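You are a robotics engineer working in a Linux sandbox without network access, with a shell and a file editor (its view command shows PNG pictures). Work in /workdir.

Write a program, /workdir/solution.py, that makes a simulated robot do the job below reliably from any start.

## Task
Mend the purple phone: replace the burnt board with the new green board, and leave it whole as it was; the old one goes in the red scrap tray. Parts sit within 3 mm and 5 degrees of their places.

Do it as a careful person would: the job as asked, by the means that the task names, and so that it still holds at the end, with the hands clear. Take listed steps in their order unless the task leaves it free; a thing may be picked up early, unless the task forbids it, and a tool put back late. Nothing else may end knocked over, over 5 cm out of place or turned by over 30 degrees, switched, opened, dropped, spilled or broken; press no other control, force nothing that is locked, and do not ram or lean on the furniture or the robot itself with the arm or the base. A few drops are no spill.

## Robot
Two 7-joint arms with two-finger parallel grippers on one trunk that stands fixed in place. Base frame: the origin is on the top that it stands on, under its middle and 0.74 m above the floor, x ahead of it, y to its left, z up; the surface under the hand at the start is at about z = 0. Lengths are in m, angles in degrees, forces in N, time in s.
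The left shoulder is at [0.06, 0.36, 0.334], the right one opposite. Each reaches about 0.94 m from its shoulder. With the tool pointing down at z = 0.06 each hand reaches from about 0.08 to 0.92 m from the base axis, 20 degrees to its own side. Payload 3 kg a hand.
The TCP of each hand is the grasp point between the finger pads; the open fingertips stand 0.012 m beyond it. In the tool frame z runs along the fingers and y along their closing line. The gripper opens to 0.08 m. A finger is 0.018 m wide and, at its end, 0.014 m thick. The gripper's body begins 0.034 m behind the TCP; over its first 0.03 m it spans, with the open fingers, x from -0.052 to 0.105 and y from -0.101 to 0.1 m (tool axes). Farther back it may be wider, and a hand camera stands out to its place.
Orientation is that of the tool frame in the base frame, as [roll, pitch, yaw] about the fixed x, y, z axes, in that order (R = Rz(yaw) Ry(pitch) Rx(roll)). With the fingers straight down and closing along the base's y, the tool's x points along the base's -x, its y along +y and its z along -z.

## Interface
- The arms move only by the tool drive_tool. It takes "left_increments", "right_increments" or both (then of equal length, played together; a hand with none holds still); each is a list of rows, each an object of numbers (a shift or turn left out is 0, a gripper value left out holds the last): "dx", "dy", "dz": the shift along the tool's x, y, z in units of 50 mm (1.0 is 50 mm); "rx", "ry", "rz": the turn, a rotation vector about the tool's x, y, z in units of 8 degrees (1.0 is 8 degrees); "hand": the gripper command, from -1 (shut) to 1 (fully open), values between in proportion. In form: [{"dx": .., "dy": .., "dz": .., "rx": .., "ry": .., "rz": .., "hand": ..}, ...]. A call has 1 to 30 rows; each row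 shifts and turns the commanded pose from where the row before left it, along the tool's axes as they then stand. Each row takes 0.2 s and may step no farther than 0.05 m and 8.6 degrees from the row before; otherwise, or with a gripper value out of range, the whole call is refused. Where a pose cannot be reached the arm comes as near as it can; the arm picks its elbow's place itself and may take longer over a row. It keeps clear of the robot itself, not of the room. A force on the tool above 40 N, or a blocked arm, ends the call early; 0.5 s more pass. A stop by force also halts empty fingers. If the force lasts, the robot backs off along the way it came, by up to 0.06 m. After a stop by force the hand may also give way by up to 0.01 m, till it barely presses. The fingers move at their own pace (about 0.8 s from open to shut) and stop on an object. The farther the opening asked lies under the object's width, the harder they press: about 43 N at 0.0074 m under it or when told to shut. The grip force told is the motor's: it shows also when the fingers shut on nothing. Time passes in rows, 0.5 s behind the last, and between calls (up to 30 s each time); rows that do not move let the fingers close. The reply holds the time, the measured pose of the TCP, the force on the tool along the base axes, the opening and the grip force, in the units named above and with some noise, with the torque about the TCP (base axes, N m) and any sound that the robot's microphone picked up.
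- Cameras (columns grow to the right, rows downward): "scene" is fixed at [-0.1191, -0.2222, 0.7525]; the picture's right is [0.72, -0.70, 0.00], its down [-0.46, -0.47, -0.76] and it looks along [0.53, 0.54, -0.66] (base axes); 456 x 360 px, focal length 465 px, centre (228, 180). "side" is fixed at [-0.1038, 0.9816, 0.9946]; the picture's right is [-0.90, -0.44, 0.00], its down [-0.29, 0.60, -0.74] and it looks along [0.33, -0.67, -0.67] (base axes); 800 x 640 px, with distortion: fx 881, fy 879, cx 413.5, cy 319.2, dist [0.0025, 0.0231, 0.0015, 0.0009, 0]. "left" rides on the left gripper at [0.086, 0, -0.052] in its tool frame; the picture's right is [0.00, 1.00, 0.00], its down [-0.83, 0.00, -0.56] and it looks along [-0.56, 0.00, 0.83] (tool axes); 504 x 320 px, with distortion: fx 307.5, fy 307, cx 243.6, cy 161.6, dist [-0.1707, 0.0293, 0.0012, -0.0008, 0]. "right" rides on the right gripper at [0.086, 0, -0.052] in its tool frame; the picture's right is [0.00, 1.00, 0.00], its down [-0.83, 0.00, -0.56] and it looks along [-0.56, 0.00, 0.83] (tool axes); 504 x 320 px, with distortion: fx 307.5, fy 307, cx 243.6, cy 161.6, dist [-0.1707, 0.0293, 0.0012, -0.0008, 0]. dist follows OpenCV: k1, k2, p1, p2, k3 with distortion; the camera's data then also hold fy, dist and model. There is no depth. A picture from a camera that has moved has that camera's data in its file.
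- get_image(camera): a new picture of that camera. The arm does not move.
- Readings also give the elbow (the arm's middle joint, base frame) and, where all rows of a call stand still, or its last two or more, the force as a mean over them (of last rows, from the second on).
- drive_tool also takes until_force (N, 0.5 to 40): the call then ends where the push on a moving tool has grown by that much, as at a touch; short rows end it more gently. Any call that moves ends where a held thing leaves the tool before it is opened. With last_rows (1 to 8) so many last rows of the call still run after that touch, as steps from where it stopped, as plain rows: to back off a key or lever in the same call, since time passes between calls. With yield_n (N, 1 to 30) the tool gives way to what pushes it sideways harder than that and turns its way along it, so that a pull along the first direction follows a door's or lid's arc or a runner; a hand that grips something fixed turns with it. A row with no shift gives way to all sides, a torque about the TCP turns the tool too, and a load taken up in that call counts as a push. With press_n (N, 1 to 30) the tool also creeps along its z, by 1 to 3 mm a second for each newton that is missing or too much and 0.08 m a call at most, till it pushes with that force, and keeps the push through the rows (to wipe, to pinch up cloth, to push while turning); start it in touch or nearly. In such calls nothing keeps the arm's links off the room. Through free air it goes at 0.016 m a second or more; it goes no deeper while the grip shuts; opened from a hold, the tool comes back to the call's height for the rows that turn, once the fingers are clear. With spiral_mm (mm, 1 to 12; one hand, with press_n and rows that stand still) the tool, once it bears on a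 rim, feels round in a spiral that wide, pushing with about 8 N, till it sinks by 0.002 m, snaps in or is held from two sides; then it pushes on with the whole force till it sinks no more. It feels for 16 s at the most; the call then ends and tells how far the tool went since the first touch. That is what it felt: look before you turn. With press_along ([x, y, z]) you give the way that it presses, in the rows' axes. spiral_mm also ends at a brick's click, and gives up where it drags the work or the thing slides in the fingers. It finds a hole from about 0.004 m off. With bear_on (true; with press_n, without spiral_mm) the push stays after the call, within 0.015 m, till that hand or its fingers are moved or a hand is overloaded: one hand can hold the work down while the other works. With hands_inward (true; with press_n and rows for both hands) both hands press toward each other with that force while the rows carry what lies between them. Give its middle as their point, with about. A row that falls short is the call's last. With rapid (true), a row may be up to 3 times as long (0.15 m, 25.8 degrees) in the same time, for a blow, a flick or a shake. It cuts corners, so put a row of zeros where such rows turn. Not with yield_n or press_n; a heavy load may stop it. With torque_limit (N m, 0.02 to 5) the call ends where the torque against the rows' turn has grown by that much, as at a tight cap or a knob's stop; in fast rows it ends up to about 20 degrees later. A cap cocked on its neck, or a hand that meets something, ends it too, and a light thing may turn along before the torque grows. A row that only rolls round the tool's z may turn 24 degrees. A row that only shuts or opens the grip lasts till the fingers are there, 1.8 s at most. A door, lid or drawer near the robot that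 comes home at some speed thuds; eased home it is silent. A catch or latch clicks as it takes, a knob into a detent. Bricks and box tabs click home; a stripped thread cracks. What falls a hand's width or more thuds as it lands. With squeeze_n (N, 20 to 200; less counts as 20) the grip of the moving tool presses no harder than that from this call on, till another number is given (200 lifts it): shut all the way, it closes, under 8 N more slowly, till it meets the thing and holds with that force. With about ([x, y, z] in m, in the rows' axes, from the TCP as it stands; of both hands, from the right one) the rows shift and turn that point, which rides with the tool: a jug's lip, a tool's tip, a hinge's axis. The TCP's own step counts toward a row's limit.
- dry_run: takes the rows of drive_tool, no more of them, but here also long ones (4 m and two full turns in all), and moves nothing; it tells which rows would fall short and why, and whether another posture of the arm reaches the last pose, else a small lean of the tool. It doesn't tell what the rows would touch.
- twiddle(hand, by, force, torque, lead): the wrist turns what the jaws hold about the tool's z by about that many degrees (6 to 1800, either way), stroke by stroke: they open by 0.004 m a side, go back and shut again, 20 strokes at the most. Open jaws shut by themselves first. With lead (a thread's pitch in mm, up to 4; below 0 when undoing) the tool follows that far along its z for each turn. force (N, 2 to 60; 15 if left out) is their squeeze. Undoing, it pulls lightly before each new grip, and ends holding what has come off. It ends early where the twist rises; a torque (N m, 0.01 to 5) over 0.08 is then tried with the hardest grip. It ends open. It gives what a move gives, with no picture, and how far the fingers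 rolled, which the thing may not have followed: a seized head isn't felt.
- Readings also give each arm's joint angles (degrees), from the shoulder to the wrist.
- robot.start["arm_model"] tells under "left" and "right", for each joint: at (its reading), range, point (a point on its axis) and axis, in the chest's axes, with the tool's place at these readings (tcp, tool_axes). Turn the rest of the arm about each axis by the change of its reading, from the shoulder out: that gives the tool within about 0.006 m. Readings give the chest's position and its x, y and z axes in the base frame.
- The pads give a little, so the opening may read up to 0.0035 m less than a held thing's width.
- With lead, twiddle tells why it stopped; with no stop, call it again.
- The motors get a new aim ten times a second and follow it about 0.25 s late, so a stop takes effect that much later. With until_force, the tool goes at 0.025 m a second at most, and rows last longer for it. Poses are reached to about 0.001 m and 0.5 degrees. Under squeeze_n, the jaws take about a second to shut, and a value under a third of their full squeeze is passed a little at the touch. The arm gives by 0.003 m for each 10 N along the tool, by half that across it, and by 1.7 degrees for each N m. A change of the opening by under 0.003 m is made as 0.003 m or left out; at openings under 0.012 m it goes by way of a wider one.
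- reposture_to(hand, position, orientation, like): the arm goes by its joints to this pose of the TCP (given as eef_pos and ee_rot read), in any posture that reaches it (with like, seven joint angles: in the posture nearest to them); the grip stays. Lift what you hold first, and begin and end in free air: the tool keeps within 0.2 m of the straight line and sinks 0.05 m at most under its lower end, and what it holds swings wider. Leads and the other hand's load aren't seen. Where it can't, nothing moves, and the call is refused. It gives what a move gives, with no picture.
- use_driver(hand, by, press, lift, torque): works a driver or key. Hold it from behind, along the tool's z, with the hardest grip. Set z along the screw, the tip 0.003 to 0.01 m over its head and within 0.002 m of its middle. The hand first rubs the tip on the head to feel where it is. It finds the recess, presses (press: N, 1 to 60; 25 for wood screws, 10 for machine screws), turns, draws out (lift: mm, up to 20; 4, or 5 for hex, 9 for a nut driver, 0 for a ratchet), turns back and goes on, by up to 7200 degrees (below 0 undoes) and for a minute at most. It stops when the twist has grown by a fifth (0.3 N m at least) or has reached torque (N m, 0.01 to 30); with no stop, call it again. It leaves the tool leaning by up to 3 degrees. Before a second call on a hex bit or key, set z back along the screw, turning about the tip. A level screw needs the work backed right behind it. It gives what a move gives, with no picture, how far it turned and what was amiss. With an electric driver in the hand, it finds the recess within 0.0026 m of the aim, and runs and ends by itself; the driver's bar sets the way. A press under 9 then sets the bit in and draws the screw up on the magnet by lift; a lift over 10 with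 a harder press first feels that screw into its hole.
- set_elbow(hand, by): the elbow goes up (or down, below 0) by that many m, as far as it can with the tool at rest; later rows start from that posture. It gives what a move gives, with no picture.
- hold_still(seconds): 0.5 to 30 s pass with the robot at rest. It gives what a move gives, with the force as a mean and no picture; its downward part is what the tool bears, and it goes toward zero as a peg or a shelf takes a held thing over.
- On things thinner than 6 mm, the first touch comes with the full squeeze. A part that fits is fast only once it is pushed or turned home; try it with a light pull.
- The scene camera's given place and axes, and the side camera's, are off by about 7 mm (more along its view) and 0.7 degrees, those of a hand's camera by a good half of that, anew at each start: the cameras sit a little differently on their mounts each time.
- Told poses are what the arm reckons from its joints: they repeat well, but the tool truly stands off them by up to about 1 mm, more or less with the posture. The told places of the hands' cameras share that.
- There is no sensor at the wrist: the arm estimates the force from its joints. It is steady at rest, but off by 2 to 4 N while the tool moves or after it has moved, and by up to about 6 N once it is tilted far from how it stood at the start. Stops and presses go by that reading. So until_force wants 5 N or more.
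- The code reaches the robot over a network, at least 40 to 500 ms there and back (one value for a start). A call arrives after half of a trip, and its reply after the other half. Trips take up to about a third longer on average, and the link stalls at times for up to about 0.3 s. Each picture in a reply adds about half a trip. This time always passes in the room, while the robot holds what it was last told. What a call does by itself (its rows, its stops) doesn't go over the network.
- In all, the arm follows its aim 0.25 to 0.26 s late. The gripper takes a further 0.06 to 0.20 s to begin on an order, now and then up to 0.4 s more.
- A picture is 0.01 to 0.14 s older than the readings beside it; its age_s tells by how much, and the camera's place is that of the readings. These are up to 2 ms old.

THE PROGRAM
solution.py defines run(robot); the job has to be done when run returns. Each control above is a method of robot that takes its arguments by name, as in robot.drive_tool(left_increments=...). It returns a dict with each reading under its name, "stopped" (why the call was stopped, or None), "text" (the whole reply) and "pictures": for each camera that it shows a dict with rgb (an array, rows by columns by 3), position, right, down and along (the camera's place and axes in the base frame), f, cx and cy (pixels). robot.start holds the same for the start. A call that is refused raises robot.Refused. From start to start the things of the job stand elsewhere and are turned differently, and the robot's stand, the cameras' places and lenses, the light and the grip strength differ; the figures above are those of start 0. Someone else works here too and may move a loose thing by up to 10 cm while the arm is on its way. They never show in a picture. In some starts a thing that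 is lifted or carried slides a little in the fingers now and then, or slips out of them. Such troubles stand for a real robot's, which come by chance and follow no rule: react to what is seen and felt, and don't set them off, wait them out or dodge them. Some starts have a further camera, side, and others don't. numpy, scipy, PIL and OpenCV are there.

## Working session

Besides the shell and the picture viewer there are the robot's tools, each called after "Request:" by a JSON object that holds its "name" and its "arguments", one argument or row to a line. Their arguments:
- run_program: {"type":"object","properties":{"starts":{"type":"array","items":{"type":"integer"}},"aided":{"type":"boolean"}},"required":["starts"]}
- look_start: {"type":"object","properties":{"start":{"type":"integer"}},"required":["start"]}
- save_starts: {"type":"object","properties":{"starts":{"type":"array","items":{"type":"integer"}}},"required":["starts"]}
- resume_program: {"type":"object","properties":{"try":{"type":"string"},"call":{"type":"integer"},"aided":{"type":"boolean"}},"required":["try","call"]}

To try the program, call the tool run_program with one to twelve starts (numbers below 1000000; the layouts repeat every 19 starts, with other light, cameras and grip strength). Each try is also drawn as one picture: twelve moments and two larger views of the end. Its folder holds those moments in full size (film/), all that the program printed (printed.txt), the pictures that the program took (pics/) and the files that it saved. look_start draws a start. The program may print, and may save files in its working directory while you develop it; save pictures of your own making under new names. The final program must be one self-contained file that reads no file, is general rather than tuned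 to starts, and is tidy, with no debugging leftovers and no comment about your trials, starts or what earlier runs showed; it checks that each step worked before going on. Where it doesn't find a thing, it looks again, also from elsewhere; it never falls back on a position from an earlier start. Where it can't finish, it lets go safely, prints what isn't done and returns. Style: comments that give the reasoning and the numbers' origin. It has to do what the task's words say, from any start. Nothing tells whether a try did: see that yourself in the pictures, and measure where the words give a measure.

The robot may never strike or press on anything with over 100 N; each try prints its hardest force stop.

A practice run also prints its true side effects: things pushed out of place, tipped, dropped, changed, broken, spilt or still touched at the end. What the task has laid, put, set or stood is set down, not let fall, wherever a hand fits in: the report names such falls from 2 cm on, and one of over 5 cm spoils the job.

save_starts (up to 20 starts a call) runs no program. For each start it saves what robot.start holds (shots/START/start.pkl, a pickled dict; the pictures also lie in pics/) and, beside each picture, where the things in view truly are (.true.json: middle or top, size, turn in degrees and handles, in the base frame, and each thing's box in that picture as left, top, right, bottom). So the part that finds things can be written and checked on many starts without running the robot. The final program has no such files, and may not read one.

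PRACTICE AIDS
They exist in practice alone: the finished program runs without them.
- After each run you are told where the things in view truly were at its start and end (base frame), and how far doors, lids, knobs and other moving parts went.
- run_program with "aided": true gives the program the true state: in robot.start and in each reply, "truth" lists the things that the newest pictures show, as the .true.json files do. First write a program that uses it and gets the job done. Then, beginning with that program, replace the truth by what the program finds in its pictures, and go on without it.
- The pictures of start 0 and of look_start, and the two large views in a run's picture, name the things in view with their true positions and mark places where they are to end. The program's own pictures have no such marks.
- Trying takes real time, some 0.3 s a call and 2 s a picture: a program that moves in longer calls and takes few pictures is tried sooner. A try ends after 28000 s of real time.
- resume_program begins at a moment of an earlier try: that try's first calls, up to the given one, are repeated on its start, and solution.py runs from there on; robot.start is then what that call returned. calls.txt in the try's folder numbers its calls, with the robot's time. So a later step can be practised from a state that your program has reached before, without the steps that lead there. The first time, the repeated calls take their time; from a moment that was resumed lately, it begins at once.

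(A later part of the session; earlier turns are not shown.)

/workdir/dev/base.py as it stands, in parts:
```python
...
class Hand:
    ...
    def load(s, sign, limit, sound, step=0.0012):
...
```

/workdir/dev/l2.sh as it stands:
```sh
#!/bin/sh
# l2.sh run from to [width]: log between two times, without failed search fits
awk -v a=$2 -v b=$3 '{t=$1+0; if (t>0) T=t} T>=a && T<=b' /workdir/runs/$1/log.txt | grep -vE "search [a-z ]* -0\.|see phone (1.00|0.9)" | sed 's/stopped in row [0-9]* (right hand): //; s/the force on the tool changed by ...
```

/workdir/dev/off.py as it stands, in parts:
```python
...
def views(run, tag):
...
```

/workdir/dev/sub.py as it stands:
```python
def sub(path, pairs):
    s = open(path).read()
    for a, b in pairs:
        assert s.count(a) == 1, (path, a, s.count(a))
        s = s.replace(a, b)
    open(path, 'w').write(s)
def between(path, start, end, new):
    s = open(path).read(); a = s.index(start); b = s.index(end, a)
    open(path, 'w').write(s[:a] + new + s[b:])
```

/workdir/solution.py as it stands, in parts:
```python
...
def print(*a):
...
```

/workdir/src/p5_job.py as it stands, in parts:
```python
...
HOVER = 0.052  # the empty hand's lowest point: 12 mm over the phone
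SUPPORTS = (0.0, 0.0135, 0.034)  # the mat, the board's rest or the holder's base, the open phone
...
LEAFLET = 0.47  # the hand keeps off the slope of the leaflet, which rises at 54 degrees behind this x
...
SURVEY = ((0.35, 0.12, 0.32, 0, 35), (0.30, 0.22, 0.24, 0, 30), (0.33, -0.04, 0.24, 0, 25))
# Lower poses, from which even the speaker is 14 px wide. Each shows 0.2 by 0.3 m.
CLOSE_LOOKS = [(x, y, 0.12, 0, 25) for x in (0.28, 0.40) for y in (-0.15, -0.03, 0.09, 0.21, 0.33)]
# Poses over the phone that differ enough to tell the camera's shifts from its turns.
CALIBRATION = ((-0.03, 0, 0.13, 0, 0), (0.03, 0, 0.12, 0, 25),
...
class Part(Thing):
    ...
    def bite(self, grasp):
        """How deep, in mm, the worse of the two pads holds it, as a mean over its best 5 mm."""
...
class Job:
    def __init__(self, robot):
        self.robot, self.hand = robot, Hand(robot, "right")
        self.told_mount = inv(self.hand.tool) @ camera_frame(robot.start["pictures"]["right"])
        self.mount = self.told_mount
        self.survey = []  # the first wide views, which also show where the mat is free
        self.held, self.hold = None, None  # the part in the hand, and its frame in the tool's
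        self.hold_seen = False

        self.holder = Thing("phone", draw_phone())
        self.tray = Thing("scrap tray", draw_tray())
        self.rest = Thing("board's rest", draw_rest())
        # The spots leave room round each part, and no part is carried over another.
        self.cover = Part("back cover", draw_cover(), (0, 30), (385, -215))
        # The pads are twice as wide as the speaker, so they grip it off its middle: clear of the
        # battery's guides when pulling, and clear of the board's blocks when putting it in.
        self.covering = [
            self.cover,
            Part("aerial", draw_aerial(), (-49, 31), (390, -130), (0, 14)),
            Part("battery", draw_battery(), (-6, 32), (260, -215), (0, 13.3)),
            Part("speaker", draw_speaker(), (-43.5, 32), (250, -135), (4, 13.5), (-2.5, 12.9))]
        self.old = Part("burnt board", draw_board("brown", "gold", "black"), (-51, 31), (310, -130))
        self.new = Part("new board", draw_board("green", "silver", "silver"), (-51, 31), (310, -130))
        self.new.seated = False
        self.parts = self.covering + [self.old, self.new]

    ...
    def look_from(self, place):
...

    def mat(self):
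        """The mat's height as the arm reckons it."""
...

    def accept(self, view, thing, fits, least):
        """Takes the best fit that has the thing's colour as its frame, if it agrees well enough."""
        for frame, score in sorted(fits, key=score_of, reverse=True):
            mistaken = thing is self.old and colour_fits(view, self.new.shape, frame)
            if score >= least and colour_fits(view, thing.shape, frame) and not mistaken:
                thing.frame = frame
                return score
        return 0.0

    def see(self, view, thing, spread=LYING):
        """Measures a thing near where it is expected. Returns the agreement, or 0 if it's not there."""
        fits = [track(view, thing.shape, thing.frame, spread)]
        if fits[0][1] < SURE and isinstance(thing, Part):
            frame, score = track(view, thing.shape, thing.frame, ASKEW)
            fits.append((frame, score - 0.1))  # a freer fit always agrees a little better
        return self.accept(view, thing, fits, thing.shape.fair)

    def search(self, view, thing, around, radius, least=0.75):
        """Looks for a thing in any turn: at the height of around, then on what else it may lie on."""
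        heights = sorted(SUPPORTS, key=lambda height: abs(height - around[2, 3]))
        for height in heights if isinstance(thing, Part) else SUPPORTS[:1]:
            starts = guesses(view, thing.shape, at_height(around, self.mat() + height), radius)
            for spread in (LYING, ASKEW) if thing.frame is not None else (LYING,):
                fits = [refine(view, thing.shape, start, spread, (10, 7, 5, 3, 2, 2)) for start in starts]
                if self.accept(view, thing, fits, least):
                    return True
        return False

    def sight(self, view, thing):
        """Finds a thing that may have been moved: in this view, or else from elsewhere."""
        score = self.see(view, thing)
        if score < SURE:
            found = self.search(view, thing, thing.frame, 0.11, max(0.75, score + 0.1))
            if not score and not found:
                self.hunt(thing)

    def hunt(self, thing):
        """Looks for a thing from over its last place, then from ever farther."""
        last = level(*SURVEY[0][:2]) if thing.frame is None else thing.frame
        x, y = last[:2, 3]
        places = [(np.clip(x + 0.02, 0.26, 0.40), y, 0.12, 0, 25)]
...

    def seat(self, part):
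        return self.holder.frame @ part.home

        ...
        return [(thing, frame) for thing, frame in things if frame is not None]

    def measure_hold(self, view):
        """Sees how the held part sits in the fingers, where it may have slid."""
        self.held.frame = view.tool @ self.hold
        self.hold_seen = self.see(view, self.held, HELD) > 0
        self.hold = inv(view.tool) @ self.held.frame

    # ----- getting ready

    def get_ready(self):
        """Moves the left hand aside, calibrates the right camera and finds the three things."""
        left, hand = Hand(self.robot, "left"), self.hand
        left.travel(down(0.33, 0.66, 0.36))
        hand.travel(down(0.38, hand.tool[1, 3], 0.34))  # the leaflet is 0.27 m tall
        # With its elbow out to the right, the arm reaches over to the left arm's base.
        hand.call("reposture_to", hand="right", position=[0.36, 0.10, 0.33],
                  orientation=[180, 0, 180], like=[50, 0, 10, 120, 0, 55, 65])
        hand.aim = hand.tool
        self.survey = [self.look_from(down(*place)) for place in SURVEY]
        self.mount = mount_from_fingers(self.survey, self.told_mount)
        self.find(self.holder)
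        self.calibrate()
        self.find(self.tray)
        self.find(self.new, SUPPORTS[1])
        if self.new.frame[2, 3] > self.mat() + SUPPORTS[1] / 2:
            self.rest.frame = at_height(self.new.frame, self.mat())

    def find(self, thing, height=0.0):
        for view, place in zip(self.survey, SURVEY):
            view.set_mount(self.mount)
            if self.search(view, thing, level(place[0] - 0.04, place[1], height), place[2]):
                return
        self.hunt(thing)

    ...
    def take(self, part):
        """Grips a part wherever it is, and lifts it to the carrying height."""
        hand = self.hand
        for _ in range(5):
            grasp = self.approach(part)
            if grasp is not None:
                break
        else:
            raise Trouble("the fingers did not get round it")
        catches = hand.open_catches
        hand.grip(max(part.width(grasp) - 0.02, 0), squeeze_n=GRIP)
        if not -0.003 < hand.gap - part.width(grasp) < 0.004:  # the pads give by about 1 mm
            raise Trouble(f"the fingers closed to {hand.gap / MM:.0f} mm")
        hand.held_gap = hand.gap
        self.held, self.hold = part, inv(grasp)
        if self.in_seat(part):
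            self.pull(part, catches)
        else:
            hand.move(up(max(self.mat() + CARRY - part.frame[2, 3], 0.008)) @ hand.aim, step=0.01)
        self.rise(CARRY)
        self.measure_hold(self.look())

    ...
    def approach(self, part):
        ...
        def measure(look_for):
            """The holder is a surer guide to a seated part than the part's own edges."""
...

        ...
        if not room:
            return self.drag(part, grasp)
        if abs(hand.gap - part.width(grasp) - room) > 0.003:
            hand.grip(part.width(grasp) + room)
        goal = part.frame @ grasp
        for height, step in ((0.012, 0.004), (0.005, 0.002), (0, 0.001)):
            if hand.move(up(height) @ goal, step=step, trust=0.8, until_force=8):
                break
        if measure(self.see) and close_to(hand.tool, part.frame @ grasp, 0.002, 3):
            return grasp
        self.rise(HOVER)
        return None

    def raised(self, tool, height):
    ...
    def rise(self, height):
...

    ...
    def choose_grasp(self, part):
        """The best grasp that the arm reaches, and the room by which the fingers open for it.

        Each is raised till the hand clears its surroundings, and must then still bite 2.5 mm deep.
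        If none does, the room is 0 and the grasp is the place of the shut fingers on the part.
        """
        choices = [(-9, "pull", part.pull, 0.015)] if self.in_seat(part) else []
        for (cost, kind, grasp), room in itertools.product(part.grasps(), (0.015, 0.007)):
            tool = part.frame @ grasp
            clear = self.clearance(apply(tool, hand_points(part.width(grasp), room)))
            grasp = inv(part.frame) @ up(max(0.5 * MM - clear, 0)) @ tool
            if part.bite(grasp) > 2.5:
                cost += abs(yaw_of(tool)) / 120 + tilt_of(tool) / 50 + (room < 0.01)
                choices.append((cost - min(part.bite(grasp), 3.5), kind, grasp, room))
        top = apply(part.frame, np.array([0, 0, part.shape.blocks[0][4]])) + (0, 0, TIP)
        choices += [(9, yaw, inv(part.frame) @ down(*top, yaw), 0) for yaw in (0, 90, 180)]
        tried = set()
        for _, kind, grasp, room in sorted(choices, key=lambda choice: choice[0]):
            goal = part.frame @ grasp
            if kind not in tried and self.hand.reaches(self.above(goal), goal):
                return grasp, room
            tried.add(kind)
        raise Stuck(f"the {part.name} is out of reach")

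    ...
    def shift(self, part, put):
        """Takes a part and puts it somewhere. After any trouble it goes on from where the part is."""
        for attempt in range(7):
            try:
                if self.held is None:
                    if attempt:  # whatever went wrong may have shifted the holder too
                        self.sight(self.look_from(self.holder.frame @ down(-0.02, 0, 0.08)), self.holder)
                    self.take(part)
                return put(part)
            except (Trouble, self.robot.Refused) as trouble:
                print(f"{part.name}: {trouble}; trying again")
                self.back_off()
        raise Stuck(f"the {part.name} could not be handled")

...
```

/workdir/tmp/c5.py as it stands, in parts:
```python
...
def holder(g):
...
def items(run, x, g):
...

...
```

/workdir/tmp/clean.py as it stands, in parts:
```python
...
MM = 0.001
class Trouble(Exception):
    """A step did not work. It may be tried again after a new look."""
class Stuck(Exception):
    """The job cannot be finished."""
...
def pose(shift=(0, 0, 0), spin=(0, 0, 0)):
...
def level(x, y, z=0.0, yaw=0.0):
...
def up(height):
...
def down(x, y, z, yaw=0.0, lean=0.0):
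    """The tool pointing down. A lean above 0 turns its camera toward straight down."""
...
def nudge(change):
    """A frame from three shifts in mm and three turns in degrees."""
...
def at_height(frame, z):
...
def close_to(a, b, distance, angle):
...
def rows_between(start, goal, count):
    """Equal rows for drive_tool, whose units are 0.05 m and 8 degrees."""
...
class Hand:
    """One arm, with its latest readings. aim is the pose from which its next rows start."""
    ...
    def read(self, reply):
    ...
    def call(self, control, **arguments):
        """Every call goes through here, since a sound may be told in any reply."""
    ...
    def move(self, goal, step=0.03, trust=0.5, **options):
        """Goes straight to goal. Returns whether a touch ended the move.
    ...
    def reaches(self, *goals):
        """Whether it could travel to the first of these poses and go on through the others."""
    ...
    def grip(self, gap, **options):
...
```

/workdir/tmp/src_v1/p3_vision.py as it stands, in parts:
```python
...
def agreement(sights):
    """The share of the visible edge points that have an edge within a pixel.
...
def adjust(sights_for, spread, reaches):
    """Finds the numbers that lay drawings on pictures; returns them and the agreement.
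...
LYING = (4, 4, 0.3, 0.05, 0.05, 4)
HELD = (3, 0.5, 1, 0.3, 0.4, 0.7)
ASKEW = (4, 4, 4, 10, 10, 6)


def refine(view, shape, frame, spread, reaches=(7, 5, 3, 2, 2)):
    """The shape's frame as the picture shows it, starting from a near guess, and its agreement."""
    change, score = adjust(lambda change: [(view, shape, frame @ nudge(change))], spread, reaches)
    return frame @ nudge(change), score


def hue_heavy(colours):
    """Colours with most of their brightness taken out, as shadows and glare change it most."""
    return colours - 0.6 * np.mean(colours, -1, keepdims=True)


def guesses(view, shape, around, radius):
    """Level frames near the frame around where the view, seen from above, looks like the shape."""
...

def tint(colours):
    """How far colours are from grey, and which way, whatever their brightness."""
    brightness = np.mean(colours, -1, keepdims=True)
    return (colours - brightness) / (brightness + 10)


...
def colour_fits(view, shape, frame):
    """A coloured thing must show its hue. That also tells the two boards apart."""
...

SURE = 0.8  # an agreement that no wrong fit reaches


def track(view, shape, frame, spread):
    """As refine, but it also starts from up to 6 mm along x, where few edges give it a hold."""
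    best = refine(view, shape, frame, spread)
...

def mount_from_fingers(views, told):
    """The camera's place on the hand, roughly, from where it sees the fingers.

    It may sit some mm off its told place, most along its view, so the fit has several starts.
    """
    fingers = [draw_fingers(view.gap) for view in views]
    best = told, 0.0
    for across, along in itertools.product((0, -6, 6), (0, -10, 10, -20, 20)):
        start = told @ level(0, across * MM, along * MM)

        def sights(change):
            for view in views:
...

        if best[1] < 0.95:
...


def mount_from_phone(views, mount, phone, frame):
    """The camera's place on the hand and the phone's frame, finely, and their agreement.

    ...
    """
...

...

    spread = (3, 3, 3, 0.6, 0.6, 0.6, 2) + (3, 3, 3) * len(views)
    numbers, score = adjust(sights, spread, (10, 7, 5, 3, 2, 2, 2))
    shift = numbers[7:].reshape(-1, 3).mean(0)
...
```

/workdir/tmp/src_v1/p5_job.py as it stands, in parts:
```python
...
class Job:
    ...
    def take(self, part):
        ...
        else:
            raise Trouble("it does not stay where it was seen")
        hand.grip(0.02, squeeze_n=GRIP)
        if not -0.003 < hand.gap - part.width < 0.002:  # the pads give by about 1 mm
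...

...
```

```bash
cd /workdir; cp -r src tmp/src_v2; cat > tmp/ed.py <<'EOF'
exec(open('/workdir/dev/sub.py').read())
P3='/workdir/src/p3_vision.py'; P5='/workdir/src/p5_job.py'
between(P3,'def refine(view, shape','def hue_heavy','''def refine(views, shape, frame, spread, reaches=(7, 5, 3, 2, 2)):
    """The shape's frame as the pictures show it, starting from a near guess, and its agreement."""
    change, score = adjust(lambda change: [(view, shape, frame @ nudge(change)) for view in views],
                           spread, reaches)
    return frame @ nudge(change), score


def score_of(fit):
    return fit[1]


def track(view, shape, frame, spread):
    """As refine, but it also starts from up to 6 mm along x, where few edges give it a hold."""
    best = refine([view], shape, frame, spread)
    for shift in (-3, 3, -6, 6):
        if best[1] < SURE:
            best = max(best, refine([view], shape, frame @ level(shift * MM, 0), spread), key=score_of)
    return best


''')
sub(P3,[('ASKEW = (4, 4, 4, 10, 10, 6)\n','ASKEW = (4, 4, 4, 10, 10, 6)\nSURE = 0.8  # an agreement that wrong fits seldom reach\n')])
between(P3,'\n\n\n\nSURE = 0.8  # an agreement that no','def mount_from_fingers','\n\n')
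sub(P3,[('def tint(colours):','''def fits_near(views, shape, arounds, radius, may_lean):
    """Fits of the shape in any turn, within radius of frames at the heights where it may lie.

    One view can't tell a thing's height and tilt well, so leaning fits need two.
    """
    wide = (10, 7, 5, 3, 2, 2)
    leans = [pose(spin=(x, y, 0)) for x, y in ((0, 0), (20, 0), (-20, 0), (0, 20), (0, -20))]
    fits = []
    for view in views:
        starts = [start for around in arounds for start in guesses(view, shape, around, radius)]
        fits += [refine(views, shape, start, LYING, wide) for start in starts]
        if may_lean and len(views) > 1:
            rough = [refine([view], shape, start @ lean, ASKEW, wide)
                     for start in starts for lean in leans]
            for frame, _ in sorted(rough, key=score_of)[-15:]:
                frame, score = refine(views, shape, frame, ASKEW, wide + (2, 2))
                fits.append((frame, score - 0.03))  # a freer fit always agrees a little better
    return fits


def tint(colours):''')])

between(P5,'    def accept(self','    def seat(self','''    def accept(self, view, thing, fits, least):
        """Takes the best fit that has the thing's colour as its frame, if it agrees well enough."""
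        for frame, score in sorted(fits, key=score_of, reverse=True):
            mistaken = thing is self.old and colour_fits(view, self.new.shape, frame)
            mistaken |= frame[0, 3] > LEAFLET  # it has drawings of the parts
            if score >= least and colour_fits(view, thing.shape, frame) and not mistaken:
                thing.frame = frame
                return score
        return 0.0

    def see(self, view, thing):
        """Measures a thing near where it is expected. Returns the agreement, or 0 if it's not there."""
        fit = track(view, thing.shape, thing.frame, LYING)
        return self.accept(view, thing, [fit], thing.shape.fair)

    def search(self, views, thing, around, radius, least=0.75):
        """Looks for a thing near the frame around, and for a part on all that it may lie on."""
        is_part = isinstance(thing, Part)
        arounds = [at_height(around, self.mat() + z) for z in (SUPPORTS if is_part else (0.0,))]
        fits = fits_near(views, thing.shape, arounds, radius, may_lean=is_part)
        return self.accept(views[0], thing, fits, least)

    def sight(self, view, thing):
        """Finds a thing that may have been moved: in this view, or else from elsewhere."""
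        score = self.see(view, thing)
        if score < SURE:
            found = self.search([view], thing, thing.frame, 0.11, max(SURE, score + 0.1))
            if not score and not found:
                self.hunt(thing)

    def hunt(self, thing):
        """Looks for a thing from over its last place, then from ever farther, in pairs of views."""
        x, y = SURVEY[0][:2] if thing.frame is None else thing.frame[:2, 3]
        places = [(np.clip(x, 0.24, 0.40), y)]
        places += sorted(SEARCH_PLACES, key=lambda place: np.hypot(place[0] - x, place[1] - y))
        if not self.held:
            self.hand.grip(0.08)  # takes the fingers out of the picture's middle
        for place in places:
            looks = [level(*place) @ down(*look) for look in SEARCH_LOOKS]
            if self.hand.reaches(*looks):
                if self.search([self.look_from(look) for look in looks], thing, level(*place), 0.11):
                    return
        raise Stuck(f"the {thing.name} was not found")

''')
between(P5,'    def measure_hold(self','    # ----- getting ready','''    def measure_hold(self, view):
        """Sees how the held part sits in the fingers, where it may have slid or swung."""
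        part = self.held
        part.frame = view.tool @ self.hold
        fits = [track(view, part.shape, part.frame, HELD)]
        if fits[0][1] < SURE:
            frame, score = track(view, part.shape, part.frame, ASKEW)
            fits.append((frame, score - 0.1))
        self.hold_seen = self.accept(view, part, fits, part.shape.fair) > 0
        self.hold = inv(view.tool) @ part.frame

''')
sub(P5,[('''# Lower poses, from which even the speaker is 14 px wide. Each shows 0.2 by 0.3 m.
CLOSE_LOOKS = [(x, y, 0.12, 0, 25) for x in (0.28, 0.40) for y in (-0.15, -0.03, 0.09, 0.21, 0.33)]
''','''# Two lower poses round a place, from which even the speaker is 14 px wide. Their rays cross at 25
# degrees, and both show 0.14 by 0.2 m.
SEARCH_LOOKS = ((0.025, -0.035, 0.11, 0, 25), (-0.01, 0.035, 0.11, 0, 10))
SEARCH_PLACES = list(itertools.product((0.27, 0.39), (-0.18, -0.05, 0.08, 0.21, 0.34)))
'''),
('self.find(self.new, SUPPORTS[1])','self.find(self.new)'),
('def find(self, thing, height=0.0):','def find(self, thing):'),
('self.search(view, thing, level(place[0] - 0.04, place[1], height), place[2])','self.search([view], thing, level(place[0] - 0.04, place[1]), place[2])'),
('''                    if attempt:  # whatever went wrong may have shifted the holder too
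                        self.sight(self.look_from(self.holder.frame @ down(-0.02, 0, 0.08)), self.holder)
''','''                    if attempt:  # whatever went wrong may have shifted the holder too
                        self.sight(self.look_from(self.holder.frame @ down(-0.02, 0, 0.08)), self.holder)
                    if attempt and not part.seated:
                        self.hunt(part)
'''),
('''        if measure(self.see) and close_to(hand.tool, part.frame @ grasp, 0.002, 3):
            return grasp
        self.rise(HOVER)
        return None
''','''        there = measure(self.see)
        reached = inv(part.frame) @ hand.tool
        if there and close_to(reached, grasp, 0.002, 3):
            return grasp
        if there and close_to(reached, grasp, 0.004, 5) and not part.seated and part.bite(reached) > 2:
            return reached
        self.failed.append(goal)
        raise Trouble("the fingers did not get round it")
'''),
('''            raise Trouble("the fingers did not get round it")
        catches''','''            raise Trouble("it does not stay where it was seen")
        catches'''),
('''            raise Trouble(f"the fingers closed to''','''            self.failed.append(hand.tool)
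            raise Trouble(f"the fingers closed to'''),
('''        self.hold_seen = False

''','''        self.hold_seen = False
        self.failed = []  # the tool's poses in grasps that did not work

'''),
('''                choices.append((cost - min''','''                cost += sum(close_to(tool, other, 0.012, 35) for other in self.failed)
                choices.append((cost - min'''),
])
EOF
python tmp/ed.py; grep -n "find(self.new\|CLOSE_LOOKS" src/p5_job.py; dev/build.sh dev/drop.py; sed -n '/^def colour_fits/,/^def mount_from_fingers/p' src/p3_vision.py
```

```text
192:        self.find(self.new)
1286 tmp/clean.py
def colour_fits(view, shape, frame):
    """A coloured thing must show its hue. That also tells the two boards apart."""
    x0, x1, y0, y1, colour = shape.patches[0]
    xs, ys = np.linspace(x0, x1, 12)[1:-1], np.linspace(y0, y1, 12)[1:-1]
    points = apply(frame, np.stack(np.broadcast_arrays(xs[:, None], ys, shape.top), -1))
    seen = view.shows(points)
    return seen.any() and (np.ptp(colour) < 10 or has_hue(view.colours(points)[seen], colour).mean() > 0.35)


def mount_from_fingers(views, told):
```

```bash
cd /workdir; cat > tmp/ed.py <<'EOF'
exec(open('/workdir/dev/sub.py').read())
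P3='/workdir/src/p3_vision.py'; P5='/workdir/src/p5_job.py'
between(P3,'def fits_near(','def tint(','''def level_fits(views, shape, around, radius):
    """Fits of the shape lying level, in any turn, within radius of around and at its height."""
    return [refine(views, shape, start, LYING, WIDE)
            for view in views for start in guesses(view, shape, around, radius)]


def free_fits(views, shape, arounds, radius):
    """Fits of a shape that may also lean on something. Its height and tilt take two views."""
    leans = [pose(spin=(x, y, 0)) for x, y in ((0, 0), (20, 0), (-20, 0), (0, 20), (0, -20))]
    fits = []
    for view in views:
        starts = [start for around in arounds for start in guesses(view, shape, around, radius)]
        fits += [refine(views, shape, start, LYING, WIDE) for start in starts]
        rough = [refine([view], shape, start @ lean, ASKEW, WIDE) for start in starts for lean in leans]
        for frame, _ in sorted(rough, key=score_of)[-15:]:
            frame, score = refine(views, shape, frame, ASKEW, WIDE + (2, 2))
            fits.append((frame, score - 0.03))  # a freer fit always agrees a little better
    return fits


''')
sub(P3,[('SURE = 0.8 ','WIDE = (10, 7, 5, 3, 2, 2)  # the reaches for a fit that starts from a rough guess\nSURE = 0.8 '),
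('mount_from_phone(views, mount, phone, frame):','mount_from_phone(views, mount, phone, frame):'),
('(10, 7, 5, 3, 2, 2, 2))','WIDE + (2,))')])
between(P5,'    def search(self','    def seat(self','''    def sight(self, view, thing):
        """Finds a thing that may have been moved: in this view, or else from elsewhere."""
        score = self.see(view, thing)
        if score < SURE:
            fits = level_fits([view], thing.shape, thing.frame, 0.11)
            if not self.accept(view, thing, fits, max(SURE, score + 0.1)) and not score:
                self.hunt(thing)

    def hunt(self, thing):
        """Looks for a thing from over its last place, then from ever farther, in pairs of views."""
        x, y = SURVEY[0][:2] if thing.frame is None else thing.frame[:2, 3]
        places = [(np.clip(x, 0.24, 0.40), y)]
        places += sorted(SEARCH_PLACES, key=lambda place: np.hypot(place[0] - x, place[1] - y))
        if not self.held:
            self.hand.grip(0.08)  # takes the fingers out of the picture's middle
        for place in places:
            looks = [level(*place) @ down(*look) for look in SEARCH_LOOKS]
            if self.hand.reaches(*looks):
                views = [self.look_from(look) for look in looks]
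                arounds = [level(*place, self.mat() + height) for height in SUPPORTS]
                if isinstance(thing, Part):
                    fits = free_fits(views, thing.shape, arounds, 0.11)
                else:
                    fits = level_fits(views, thing.shape, arounds[0], 0.11)
                if self.accept(views[0], thing, fits, 0.75):
                    return
        raise Stuck(f"the {thing.name} was not found")

''')
sub(P5,[('self.find(self.new)','self.find(self.new, SUPPORTS[1])'),
('def find(self, thing):','def find(self, thing, height=0.0):'),
('''            if self.search([view], thing, level(place[0] - 0.04, place[1]), place[2]):
''','''            around = level(place[0] - 0.04, place[1], self.mat() + height)
            if self.accept(view, thing, level_fits([view], thing.shape, around, place[2]), 0.75):
''')])
EOF
python tmp/ed.py; dev/build.sh dev/drop.py
```

```text
1287 tmp/clean.py
```

Request:
{"name": "run_program", "arguments": {
  "starts": [130,131,132,134],
  "aided": true
}}

```text
start 130: the program ran to its end; ended at 738 s after 526 calls; force stops 0; side effects: none; picture: runs/026_start130/film.png
truly, at the start (base frame, m): new green board middle [0.166, 0.218, 0.016], turned -89.0 degrees; purple back cover middle [0.275, 0.1, 0.035], turned -90.0 degrees; scrap top [0.33, 0.255, 0.004], turned -90.0 degrees; leaflet middle [0.568, 0.176, 0.133], turned -91.0 degrees; red scrap tray middle [0.33, 0.255, 0.01], turned -90.0 degrees; port board rest middle [0.164, 0.218, 0.007], turned -89.0 degrees
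truly, at the end (base frame, m): new green board middle [0.294, 0.014, 0.003], turned 111.0 degrees; white speaker bar middle [0.251, -0.031, 0.002], turned -70.0 degrees; silver battery pack middle [0.261, -0.114, 0.003], turned -70.0 degrees; purple back cover middle [0.384, -0.115, 0.005], turned -90.0 degrees; burnt board middle [0.33, 0.256, 0.007], turned -90.0 degrees; scrap top [0.33, 0.258, 0.004], turned -90.0 degrees; red scrap tray middle [0.33, 0.258, 0.01], turned -90.0 degrees; port board rest middle [0.164, 0.218, 0.007], turned -89.0 degrees; clamped phone middle [0.279, 0.104, 0.019], turned -87.0 degrees; leaflet middle [0.568, 0.176, 0.133], turned -91.0 degrees
82 s: back cover: dropped [([26, -66, 15], 4.0, 15)]
178 s: aerial: dropped [([15, -63, 12], -7.0, 17)]
238 s: battery: dropped [([-11, -72, 13], 0.0, 26)]
328 s: speaker: dropped [([-17, -96, 2], 23.0, 0)]
386 s: burnt board: dropped [([-24, 52, 18], -4.0, 0)]
416 s: burnt board: the fingers did not get round it
473 s: burnt board: it left the fingers
536 s: burnt board: the fingers did not get round it
616 s: new board: dropped [([19, -89, 3], 201.0, 180)]
727 s: Stopped: the new board was not found. Not done: put in the new board; put in the speaker;

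start 131: the program ran to its end; ended at 249 s after 174 calls; force stops 0; side effects: none; picture: runs/026_start131/film.png
truly, at the start (base frame, m): new green board middle [0.292, 0.204, 0.016], turned -79.0 degrees; purple back cover middle [0.325, 0.05, 0.035], turned -90.0 degrees; scrap top [0.38, 0.205, 0.004], turned -90.0 degrees; leaflet middle [0.552, 0.034, 0.133], turned -93.0 degrees; red scrap tray middle [0.38, 0.205, 0.01], turned -90.0 degrees; port board rest middle [0.29, 0.203, 0.007], turned -79.0 degrees; clamped phone middle [0.329, 0.05, 0.019], turned -90.0 degrees
truly, at the end (base frame, m): new green board middle [0.292, 0.204, 0.016], turned -79.0 degrees; silver battery pack middle [0.319, 0.05, 0.035], turned -90.0 degrees; black aerial cover middle [0.295, 0.019, 0.031], turned -73.0 degrees; purple back cover middle [0.384, -0.164, 0.005], turned -90.0 degrees; burnt board middle [0.281, 0.05, 0.034], turned -90.0 degrees; scrap top [0.38, 0.205, 0.004], turned -90.0 degrees; port board rest middle [0.29, 0.203, 0.007], turned -79.0 degrees; red scrap tray middle [0.38, 0.205, 0.01], turned -90.0 degrees; clamped phone middle [0.329, 0.05, 0.019], turned -90.0 degrees
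48 s: back cover: dropped [([18, -75, 15], -1.0, 20)]
136 s: aerial: dropped [([-31, -31, 30], 17.0, 28)]
239 s: Stopped: the aerial was not found. Not done: take off the aerial; take off the battery; ta

start 132: the program ran to its end; ended at 949 s after 630 calls; force stops 0; side effects: none; picture: runs/026_start132/film.png
truly, at the start (base frame, m): new green board middle [0.283, 0.231, 0.016], turned -112.0 degrees; purple back cover middle [0.325, 0.05, 0.035], turned -90.0 degrees; scrap top [0.38, 0.205, 0.004], turned -90.0 degrees; leaflet middle [0.586, 0.052, 0.133], turned -93.0 degrees; red scrap tray middle [0.38, 0.205, 0.01], turned -90.0 degrees; port board rest middle [0.281, 0.232, 0.007], turned -112.0 degrees; clamped phone middle [0.329, 0.05, 0.019], turned -90.0 degrees
truly, at the end (base frame, m): new green board middle [0.281, 0.049, 0.034], turned -90.0 degrees; purple back cover middle [0.325, 0.049, 0.035], turned -90.0 degrees; burnt board middle [0.381, 0.205, 0.007], turned -90.0 degrees; scrap top [0.38, 0.205, 0.004], turned -90.0 degrees; clamped phone middle [0.329, 0.049, 0.019], turned -90.0 degrees; red scrap tray middle [0.38, 0.205, 0.01], turned -90.0 degrees; port board rest middle [0.281, 0.232, 0.007], turned -112.0 degrees; leaflet middle [0.586, 0.052, 0.133], turned -93.0 degrees; green battery cell middle [0.324, -0.355, 0.013], turned -90.0 degrees; green battery cell middle [0.286, -0.355, 0.013], turned -90.0 degrees; green battery cell middle [0.362, -0.355, 0.013], turned -90.0 degrees; white cell rest middle [0.305, -0.355, 0.003], turned -90.0 degrees; green battery cell middle [0.248, -0.355, 0.013], turned -90.0 degrees
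62 s: back cover: dropped [([10, -77, 14], 0.0, 19)]
137 s: aerial: dropped [([25, -97, 4], -5.0, 0)]
211 s: battery: dropped [([-25, -72, 13], 0.0, 27)]
312 s: speaker: dropped [([-54, -58, 17], 0.0, 0)]
396 s: burnt board: dropped [([-41, 8, 36], 1.0, 7)]
465 s: new board: dropped [([-49, 139, 5], -4.0, 5)]
522 s: new board: it has to be gripped anew
601 s: speaker: dropped [([-44, -40, 28], -29.0, 26)]
672 s: battery: dropped [([-49, -154, 3], 8.0, 0)]
752 s: aerial: dropped [([32, -88, 4], 0.0, 0)]
805 s: aerial: it has to be gripped anew
884 s: back cover: dropped [([38, -131, 5], -4.0, 0)]
944 s: OK

start 134: the program ran to its end; ended at 568 s after 383 calls; force stops 1, the hardest at 76 N; side effects: ph scrap was pushed out of place; picture: runs/026_start134/film.png
truly, at the start (base frame, m): new green board middle [0.255, 0.213, 0.016], turned -77.0 degrees; purple back cover middle [0.325, 0.05, 0.035], turned -90.0 degrees; scrap top [0.38, 0.205, 0.004], turned -90.0 degrees; leaflet middle [0.562, -0.013, 0.133], turned -86.0 degrees; clamped phone middle [0.329, 0.05, 0.019], turned -90.0 degrees; red scrap tray middle [0.38, 0.205, 0.01], turned -90.0 degrees; green battery cell middle [0.362, -0.355, 0.013], turned -90.0 degrees; port board rest middle [0.253, 0.212, 0.007], turned -77.0 degrees
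truly, at the end (base frame, m): new green board middle [0.255, 0.213, 0.016], turned -77.0 degrees; white speaker bar middle [0.249, -0.08, 0.002], turned -90.0 degrees; silver battery pack middle [0.261, -0.164, 0.003], turned -70.0 degrees; black aerial cover middle [0.39, -0.075, 0.004], turned -70.0 degrees; purple back cover middle [0.385, -0.163, 0.005], turned -90.0 degrees; burnt board middle [0.316, -0.077, 0.011], turned -86.0 degrees; scrap top [0.329, -0.05, 0.013], turned -90.0 degrees; red scrap tray middle [0.329, -0.051, 0.019], turned -90.0 degrees; clamped phone middle [0.329, 0.05, 0.019], turned -90.0 degrees; leaflet middle [0.562, -0.013, 0.133], turned -86.0 degrees; green battery cell middle [0.324, -0.355, 0.013], turned -90.0 degrees; green battery cell middle [0.286, -0.355, 0.013], turned -90.0 degrees; green battery cell middle [0.362, -0.355, 0.013], turned -90.0 degrees; green battery cell middle [0.248, -0.355, 0.013], turned -90.0 degrees; white cell rest middle [0.305, -0.355, 0.003], turned -90.0 degrees; port board rest middle [0.253, 0.212, 0.007], turned -77.0 degrees
62 s: back cover: dropped [([9, -71, 16], 0.0, 24)]
173 s: aerial: dropped [([-5, -75, 11], 22.0, 17)]
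248 s: battery: dropped [([-24, -73, 12], 0.0, 26)]
298 s: LIMIT ['lay_aside', 'set_down']
325 s: speaker: dropped [([-42, -3, 36], -3.0, 0)]
393 s: burnt board: dropped [([45, 124, 16], -5.0, 20)]
547 s: Stopped: the scrap tray was not found. Not done: put the burnt board in the scrap tray; pu
```

```bash
cd /workdir; dev/l2.sh 026_start134 275 305; echo ...; dev/l2.sh 026_start134 385 480 175
```

```text
 276.6 #40 see battery 1.00 [301.1 -20.5 9.1 yaw -0.1 tilt 25.9] T ([0.301, -0.023, 0.012], 0.0, 26)
 276.6 grasp [ 0.2 0. 13.3] turn -90 rel tilt 0 tool [301.5 -26.3 21.1 yaw -89.9 tilt 25.9] room 0.015 bite 5.3
 284.0 #41 see battery 0.94 [301.0 -20.8 8.8 yaw -0.1 tilt 25.9] T ([0.301, -0.023, 0.012], 0.0, 26)
 288.5 #42 take see battery 0.94 [301.4 -21.1 47.7 yaw -0.2 tilt 25.5] T ([0.301, -0.023, 0.051], 0.0, 26)
 288.5 gap 59.9 hold [ 0.6 0.2 -0.4 0.1 0.1 -90.2] F [ 0. 1.4 -1.5]
 288.5 LAY_ASIDE battery
 291.8 #43 lay_aside/carry/carry see battery 0.94 [260.7 -165.6 42.8 yaw 20.1 tilt 0.1] T ([0.26, -0.165, 0.047], 20.0, 0)
LIMIT ['lay_aside', 'set_down']
 297.9 stop: the force on the tool passed its limit at 76 N (the readin [261.1 -164.0 12.6 yaw -70.1 tilt 0.3] F [ 2.9 0.7 -0.4] gap 0.0599
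 297.9 release at [261.1 -164.0 12.6 yaw -70.1 tilt 0.3] part-seat [ -58.9 -214.8 -31.9 0.1 -0.2 20.1] hold [ -0.3 -0.6 -0.3 0.1 -0.3 -90.2]
 304.9 #44 lay_aside/set_down see battery 1.00 [261.1 -164.5 -0.7 yaw 20.2 tilt 0.0] T ([0.261, -0.164, 0.003], 20.0, 0)
 304.9 TAKE speaker
...
 388.4 heard: pop -> open 5
 389.5 #58 take see burnt board 0.77 [274.6 49.7 41.8 yaw 0.3 tilt 0.1] T ([0.281, 0.049, 0.046], 0.0, 0)
 389.5 gap 45.1 hold [-1. 0.1 0.1 -0. 0. 0.2] F [1.1 0.9 0.1]
 389.5 SCRAP burnt board
 393.4 DROP burnt board [([45, 124, 16], -5.0, 20)]
burnt board: dropped [([45, 124, 16], -5.0, 20)]; trying again
 399.4 HUNT burnt board
 406.7 #60 hunt search burnt board 0.87 [361.0 176.8 3.8 yaw -0.1 tilt 0.6] T ([0.369, 0.176, 0.007], 0.0, 0)
 406.7 TAKE burnt board
 406.7 grasp [-0.1 0.1 18.1] turn 0 rel tilt 1 tool [361.0 176.7 21.9 yaw -0.0 tilt 0.0] room 0 bite 0.0
 418.7 #62 see burnt board 0.92 [361.1 176.8 3.8 yaw -0.1 tilt 0.6] T ([0.369, 0.176, 0.007], 0.0, 0)
 418.7 grasp [-0.1 0.1 18.1] turn 0 rel tilt 1 tool [361.2 176.8 21.9 yaw 0.0 tilt 0.0] room 0 bite 0.0
 418.7 DRAG burnt board 
 427.9 stop: touch [360.9 177.4 21.8 yaw -0.0 tilt 0.1] F [ 1.5 0.7 -0.8] gap 0.0
 435.7 grasp [-0.1 0.1 18.1] turn 0 rel tilt 1 tool [360.8 226.4 21.9 yaw 0.0 tilt 0.0] room 0 bite 0.0
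 439.2 #63 see burnt board -0.36 [364.4 227.1 3.8 yaw -0.1 tilt 0.6] d T ([0.372, 0.218, 0.007], 0.0, 0)
 439.2 #63 search burnt board 0.95 [364.2 218.3 3.8 yaw -0.1 tilt 0.0] T ([0.372, 0.218, 0.007], 0.0, 0)
 439.2 grasp [-0. 0. 18.1] turn 0 rel tilt 0 tool [364.2 218.3 21.9 yaw 0.0 tilt 0.0] room 0 bite 0.0
 444.0 #64 see burnt board 0.95 [364.3 218.2 3.9 yaw 0.1 tilt 0.0] T ([0.372, 0.218, 0.007], 0.0, 0)
 444.0 grasp [ 0. 0. 18.1] turn -0 rel tilt 0 tool [364.3 218.2 22.0 yaw 0.0 tilt 0.0] room 0 bite 0.0
 444.0 DRAG burnt board 
 453.2 stop: touch [364.4 218.8 21.9 yaw -0.0 tilt 0.1] F [-1. 1.2 1.8] gap 0.0
 464.4 #65 see burnt board -0.36 [361.7 265.1 3.9 yaw 2.8 tilt 0.0] d T ([0.375, 0.255, 0.007], 0.0, 0)
 464.4 #65 search burnt board 0.88 [367.2 255.9 3.9 yaw -0.3 tilt 0.0] T ([0.375, 0.255, 0.007], 0.0, 0)
 469.1 #66 see burnt board 0.93 [367.5 255.8 3.9 yaw -0.3 tilt 0.0] T ([0.375, 0.255, 0.007], 0.0, 0)
 476.5 #67 see burnt board 0.68 [366.5 255.8 3.9 yaw -0.2 tilt 0.0] T ([0.375, 0.255, 0.007], 0.0, 0)
```

View /workdir/runs/026_start134/film.png

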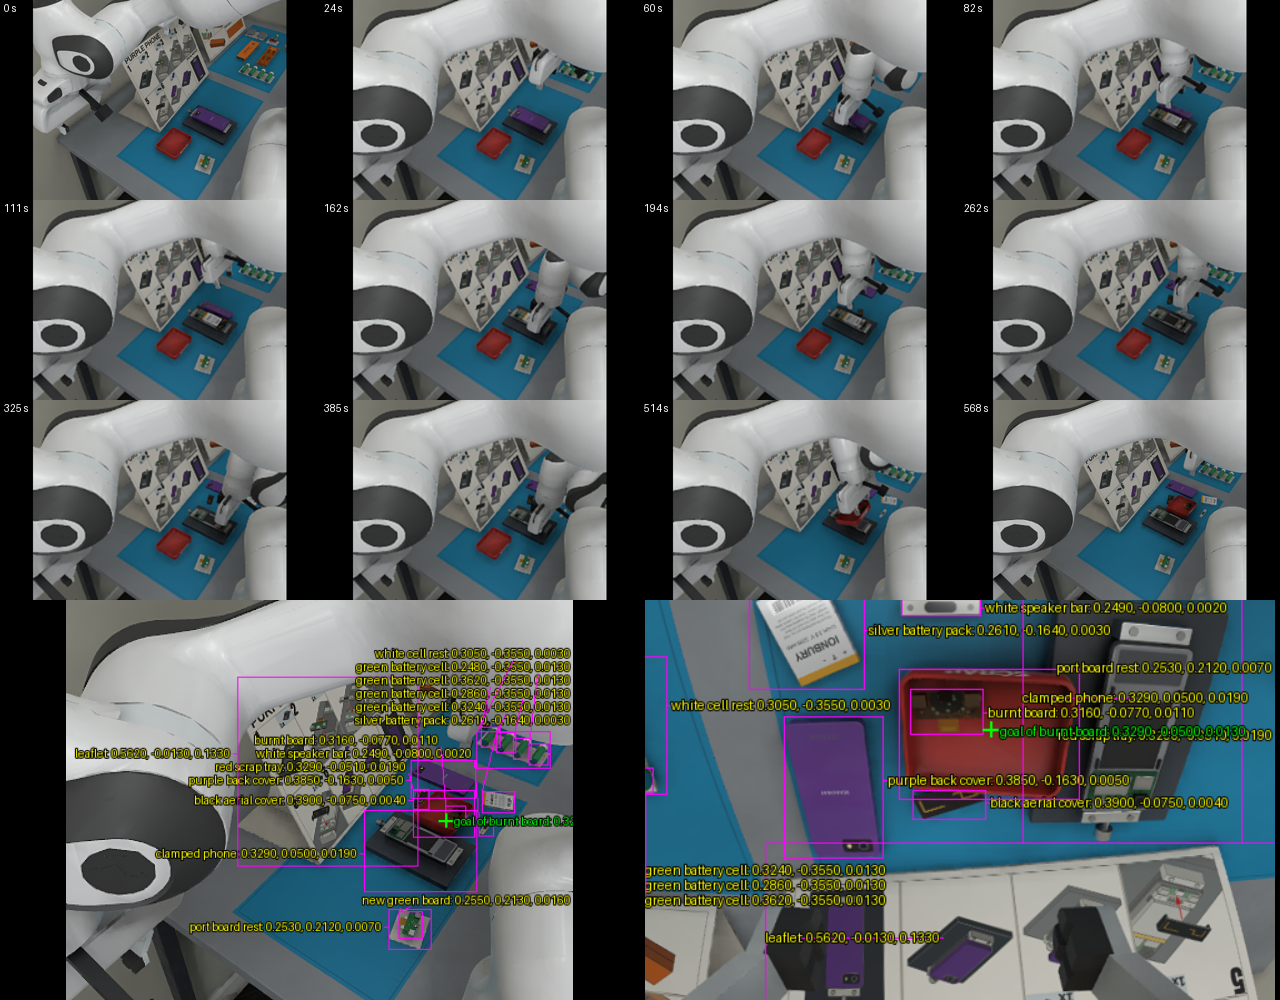

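```bash
cd /workdir; ls runs/026_start134; grep -nE " 2(8[5-9]|9[0-9])\.[0-9]| 30[0-5]\.[0-9]" runs/026_start134/calls.txt | cut -c1-220; grep -n "76 N" runs/026_start134/log.txt; ls runs/026_start134/film
```

```text
calls.txt
film
film.png
log.txt
pics
printed.txt
solution.py
views.pkl
187:187 285.8 s drive_tool
188:188 287.4 s drive_tool
189:189 288.5 s drive_tool
190:190 288.9 s get_image
191:191 291.8 s drive_tool
192:192 292.2 s get_image
193:193 294.8 s drive_tool
194:194 297.9 s drive_tool
195:195 299.2 s drive_tool
196:196 300.5 s drive_tool
197:197 304.9 s drive_tool
198:198 305.4 s get_image
88: 297.9     stop: stopped in row 12 (right hand): the force on the tool passed its limit at 76 N (the readin [261.1 -164.0 12.6 yaw -70.1 tilt 0.3] F [ 2.9  0.7 -0.4] gap 0.0599
00_0s.png
01_24s.png
02_60s.png
03_82s.png
04_111s.png
05_162s.png
06_194s.png
07_262s.png
08_325s.png
09_385s.png
10_514s.png
11_568s.png
```

```bash
cd /workdir; cat > dev/x1.py <<'EOF'

def run(robot):
    h = Hand(robot, 'right'); r = robot.start
    print(r['text'][:700])
    top = h.tool
    for step, uf in ((0.0008, 8), (0.0008, 8), (0.0004, 8), (0.0008, 5), (0.0008, 8), (0.0015, 8), (0.0008, 8)):
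        r = h.call('drive_tool', right_increments=rows_between(h.aim, up(-0.012) @ top, int(0.012/step)), until_force=uf)
        print(step, uf, (r['stopped'] or '')[:95], h.tool[:3, 3]/MM, h.force, r['right_joint angles'], r['time'])
        h.aim = h.tool; h.move(top, step=0.003, trust=0)
EOF
cat tmp/clean.py dev/x1.py > solution.py
```

```text
(no output)
```

Request:
{"name": "resume_program", "arguments": {
  "try": "026_start134",
  "call": 193,
  "aided": true
}}

```text
start 134: the program crashed; ended at 317 s after 8 calls; force stops 3, the hardest at 125 N; side effects: ph battery is still touched; picture: runs/027_start134/film.png
truly, at the start (base frame, m): new green board middle [0.255, 0.213, 0.016], turned -77.0 degrees; purple back cover middle [0.325, 0.05, 0.035], turned -90.0 degrees; scrap top [0.38, 0.205, 0.004], turned -90.0 degrees; leaflet middle [0.562, -0.013, 0.133], turned -86.0 degrees; clamped phone middle [0.329, 0.05, 0.019], turned -90.0 degrees; red scrap tray middle [0.38, 0.205, 0.01], turned -90.0 degrees; green battery cell middle [0.362, -0.355, 0.013], turned -90.0 degrees; port board rest middle [0.253, 0.212, 0.007], turned -77.0 degrees
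truly, at the end (base frame, m): new green board middle [0.255, 0.213, 0.016], turned -77.0 degrees; white speaker bar middle [0.282, 0.05, 0.035], turned -90.0 degrees; silver battery pack middle [0.261, -0.164, 0.003], turned -69.0 degrees; black aerial cover middle [0.39, -0.075, 0.004], turned -70.0 degrees; purple back cover middle [0.385, -0.163, 0.005], turned -90.0 degrees; burnt board middle [0.281, 0.05, 0.034], turned -90.0 degrees; scrap top [0.38, 0.205, 0.004], turned -90.0 degrees; green battery cell middle [0.248, -0.355, 0.013], turned -90.0 degrees; green battery cell middle [0.286, -0.355, 0.013], turned -90.0 degrees; white cell rest middle [0.305, -0.355, 0.003], turned -90.0 degrees; green battery cell middle [0.324, -0.355, 0.013], turned -90.0 degrees; green battery cell middle [0.362, -0.355, 0.013], turned -90.0 degrees; clamped phone middle [0.329, 0.05, 0.019], turned -90.0 degrees; leaflet middle [0.562, -0.013, 0.133], turned -86.0 degrees; port board rest middle [0.253, 0.212, 0.007], turned -77.0 degrees; orange bank shell middle [0.315, -0.53, 0.006], turned -90.0 degrees
time: 294.8
left_eef_pos: [0.3299, 0.6596, 0.3594]
left_ee_rot: [-180.0, 0.0, -180.0]
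left_force: [-0.1, 2.3, -0.6]
left_torque: [-0.38, 0.08, -0.11]
left_finger_gap: 0.0799
left_grip_force: 0.1
left_joint angles: [-25.6, -28.4, -20.1, 141.3, -10.3, 66.0, -39.2]
left_elbow: [-0.026, 0.3501, 0.6491]
right_eef_pos: [0.2611, -0.1643, 0.0207]
right_ee_rot: [179.9, -0.3, 109.9]
right_force: [0.5, 0.1, -0.3]
right_torque: [-0.02, 0.15, 0.15]
right_finger_gap: 0.0599
right_grip_force: 30.3
right_joint angles: [41.6, 17.3, 18.3, 165.2, 69.9, -5.6, 59.4]
right_elbow: [0.169, -0.2289, 0.6121]
right joints allow a turn about the tool's z of: [70.0, -360.0]
chest position: [-0.0002, -0.0001, 0.3341]
che
0.0008 8 stopped in row 13 (right hand): the force on the tool passed its limit at 64 N (the readings ar [ 261.2 -163.8   12.9] [ 2.1  0.4 -0.4] [32.9, 21.8, 27.0, 161.5, 81.7, -9.8, 46.6] 298.2
0.0008 8 stopped in row 12 (right hand): the force on the tool changed by as much as was asked; the comm [ 261.3 -163.    12.6] [3.8 4.8 4.2] [38.4, 21.3, 22.0, 160.5, 85.7, -7.7, 43.4] 303.1
0.0004 8 stopped in row 23 (right hand): the force on the tool changed by as much as was asked; the comm [ 261.1 -165.1   12.6] [-0.2 -0.4 -2.1] [35.5, 21.7, 24.6, 160.5, 86.4, -8.8, 42.2] 309.9
0.0008 5 stopped in row 12 (right hand): the force on the tool passed its limit at 125 N (the readings a [ 259.2 -165.    12.9] [-1.3  0.  -1.6] [30.6, 23.4, 29.3, 158.3, 94.7, -11.1, 32.9] 314.7
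Traceback (most recent call last):
  File "solution.py", line 1296, in run
    h.aim = h.tool; h.move(top, step=0.003, trust=0)
                    ~~~~~~^^^^^^^^^^^^^^^^^^^^^^^^^^
  File "solution.py", line 652, in move
    if self.drive(rows_between(self.aim, goal, int(np.clip(np.ceil(rows), 1, 30))), **options):
       ~~~~~~~~~~^^^^^^^^^^^^^^^^^^^^^^^^^^^^^^^^^^^^^^^^^^^^^^^^^^^^^^^^^^^^^^^^^^^^^^^^^^^^^
  File "solution.py", line 641, in drive
    raise Trouble(stopped)
<run_path>.Trouble: stopped in row 1 (right hand): the force on the tool passed its limit at 40 N (the readings are from after the stop); the commanded pose is now the measured one
```

```bash
cd /workdir; python - <<'EOF'
import pickle,glob,numpy as np
f=sorted(glob.glob('shots/*/start.pkl'))[0]; s=pickle.load(open(f,'rb'))
m=s['arm_model']['right']
for k,v in m.items():
    if isinstance(v,list) and isinstance(v[0],dict):
        for j in v: print(j)
    else: print(k,v)
print(s.keys())
EOF
grep -h "joint angles" runs/0{08,09,10,11,12,13,15}*/printed.txt 2>/dev/null | head -5
```

```text
at [35.25, 15.48, 4.13, 94.96, -1.16, 69.55, 39.68]
range [[-164.0, 164.0], [-99.0, 99.0], [-164.0, 164.0], [6.0, 174.0], [-164.0, 164.0], [-33.0, 179.0], [-209.0, 119.0]]
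point [[0.06, -0.36, 0.0], [0.06, -0.36, 0.0], [0.1289, -0.3113, 0.3046], [0.1902, -0.2607, 0.2826], [0.4906, -0.014, 0.2261], [0.4906, -0.014, 0.2261], [0.5584, 0.0422, 0.1191]]
axis [[0.0, 0.0, 1.0], [-0.5771, 0.8167, 0.0], [0.218, 0.1541, 0.9637], [-0.6323, 0.7745, 0.0192], [0.7218, 0.598, -0.3485], [-0.6379, 0.7701, 0.0003], [0.0005, 0.0008, -1.0]]
slides [False, False, False, False, False, False, False]
tcp [0.5585, 0.0423, 0.0191]
tool_axes [[-1.0, 0.0008, -0.0005], [0.0008, 1.0, 0.0008], [0.0005, 0.0008, -1.0]]
dict_keys(['stopped', 'text', 'time', 'left_eef_pos', 'left_ee_rot', 'left_force', 'left_torque', 'left_finger_gap', 'left_grip_force', 'left_joint angles', 'left_elbow', 'right_eef_pos', 'right_ee_rot', 'right_force', 'right_torque', 'right_finger_gap', 'right_grip_force', 'right_joint angles', 'right_elbow', 'chest position', 'chest axes', 'pictures', 'arm_model'])
left_joint angles: [-8.7, -29.5, 0.0, 148.2, 0.0, 61.3, -8.7]
right_joint angles: [56.9, 24.5, 6.9, 134.7, -8.6, 20.9, 71.1]
left_joint angles: [-8.7, -29.5, 0.0, 148.2, 0.0, 61.3, -8.7]
right_joint angles: [56.2, 25.0, 7.0, 133.7, -8.3, 21.7, 70.1]
left_joint angles: [-8.7, -29.5, 0.0, 148.2, 0.0, 61.3, -8.7]
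```

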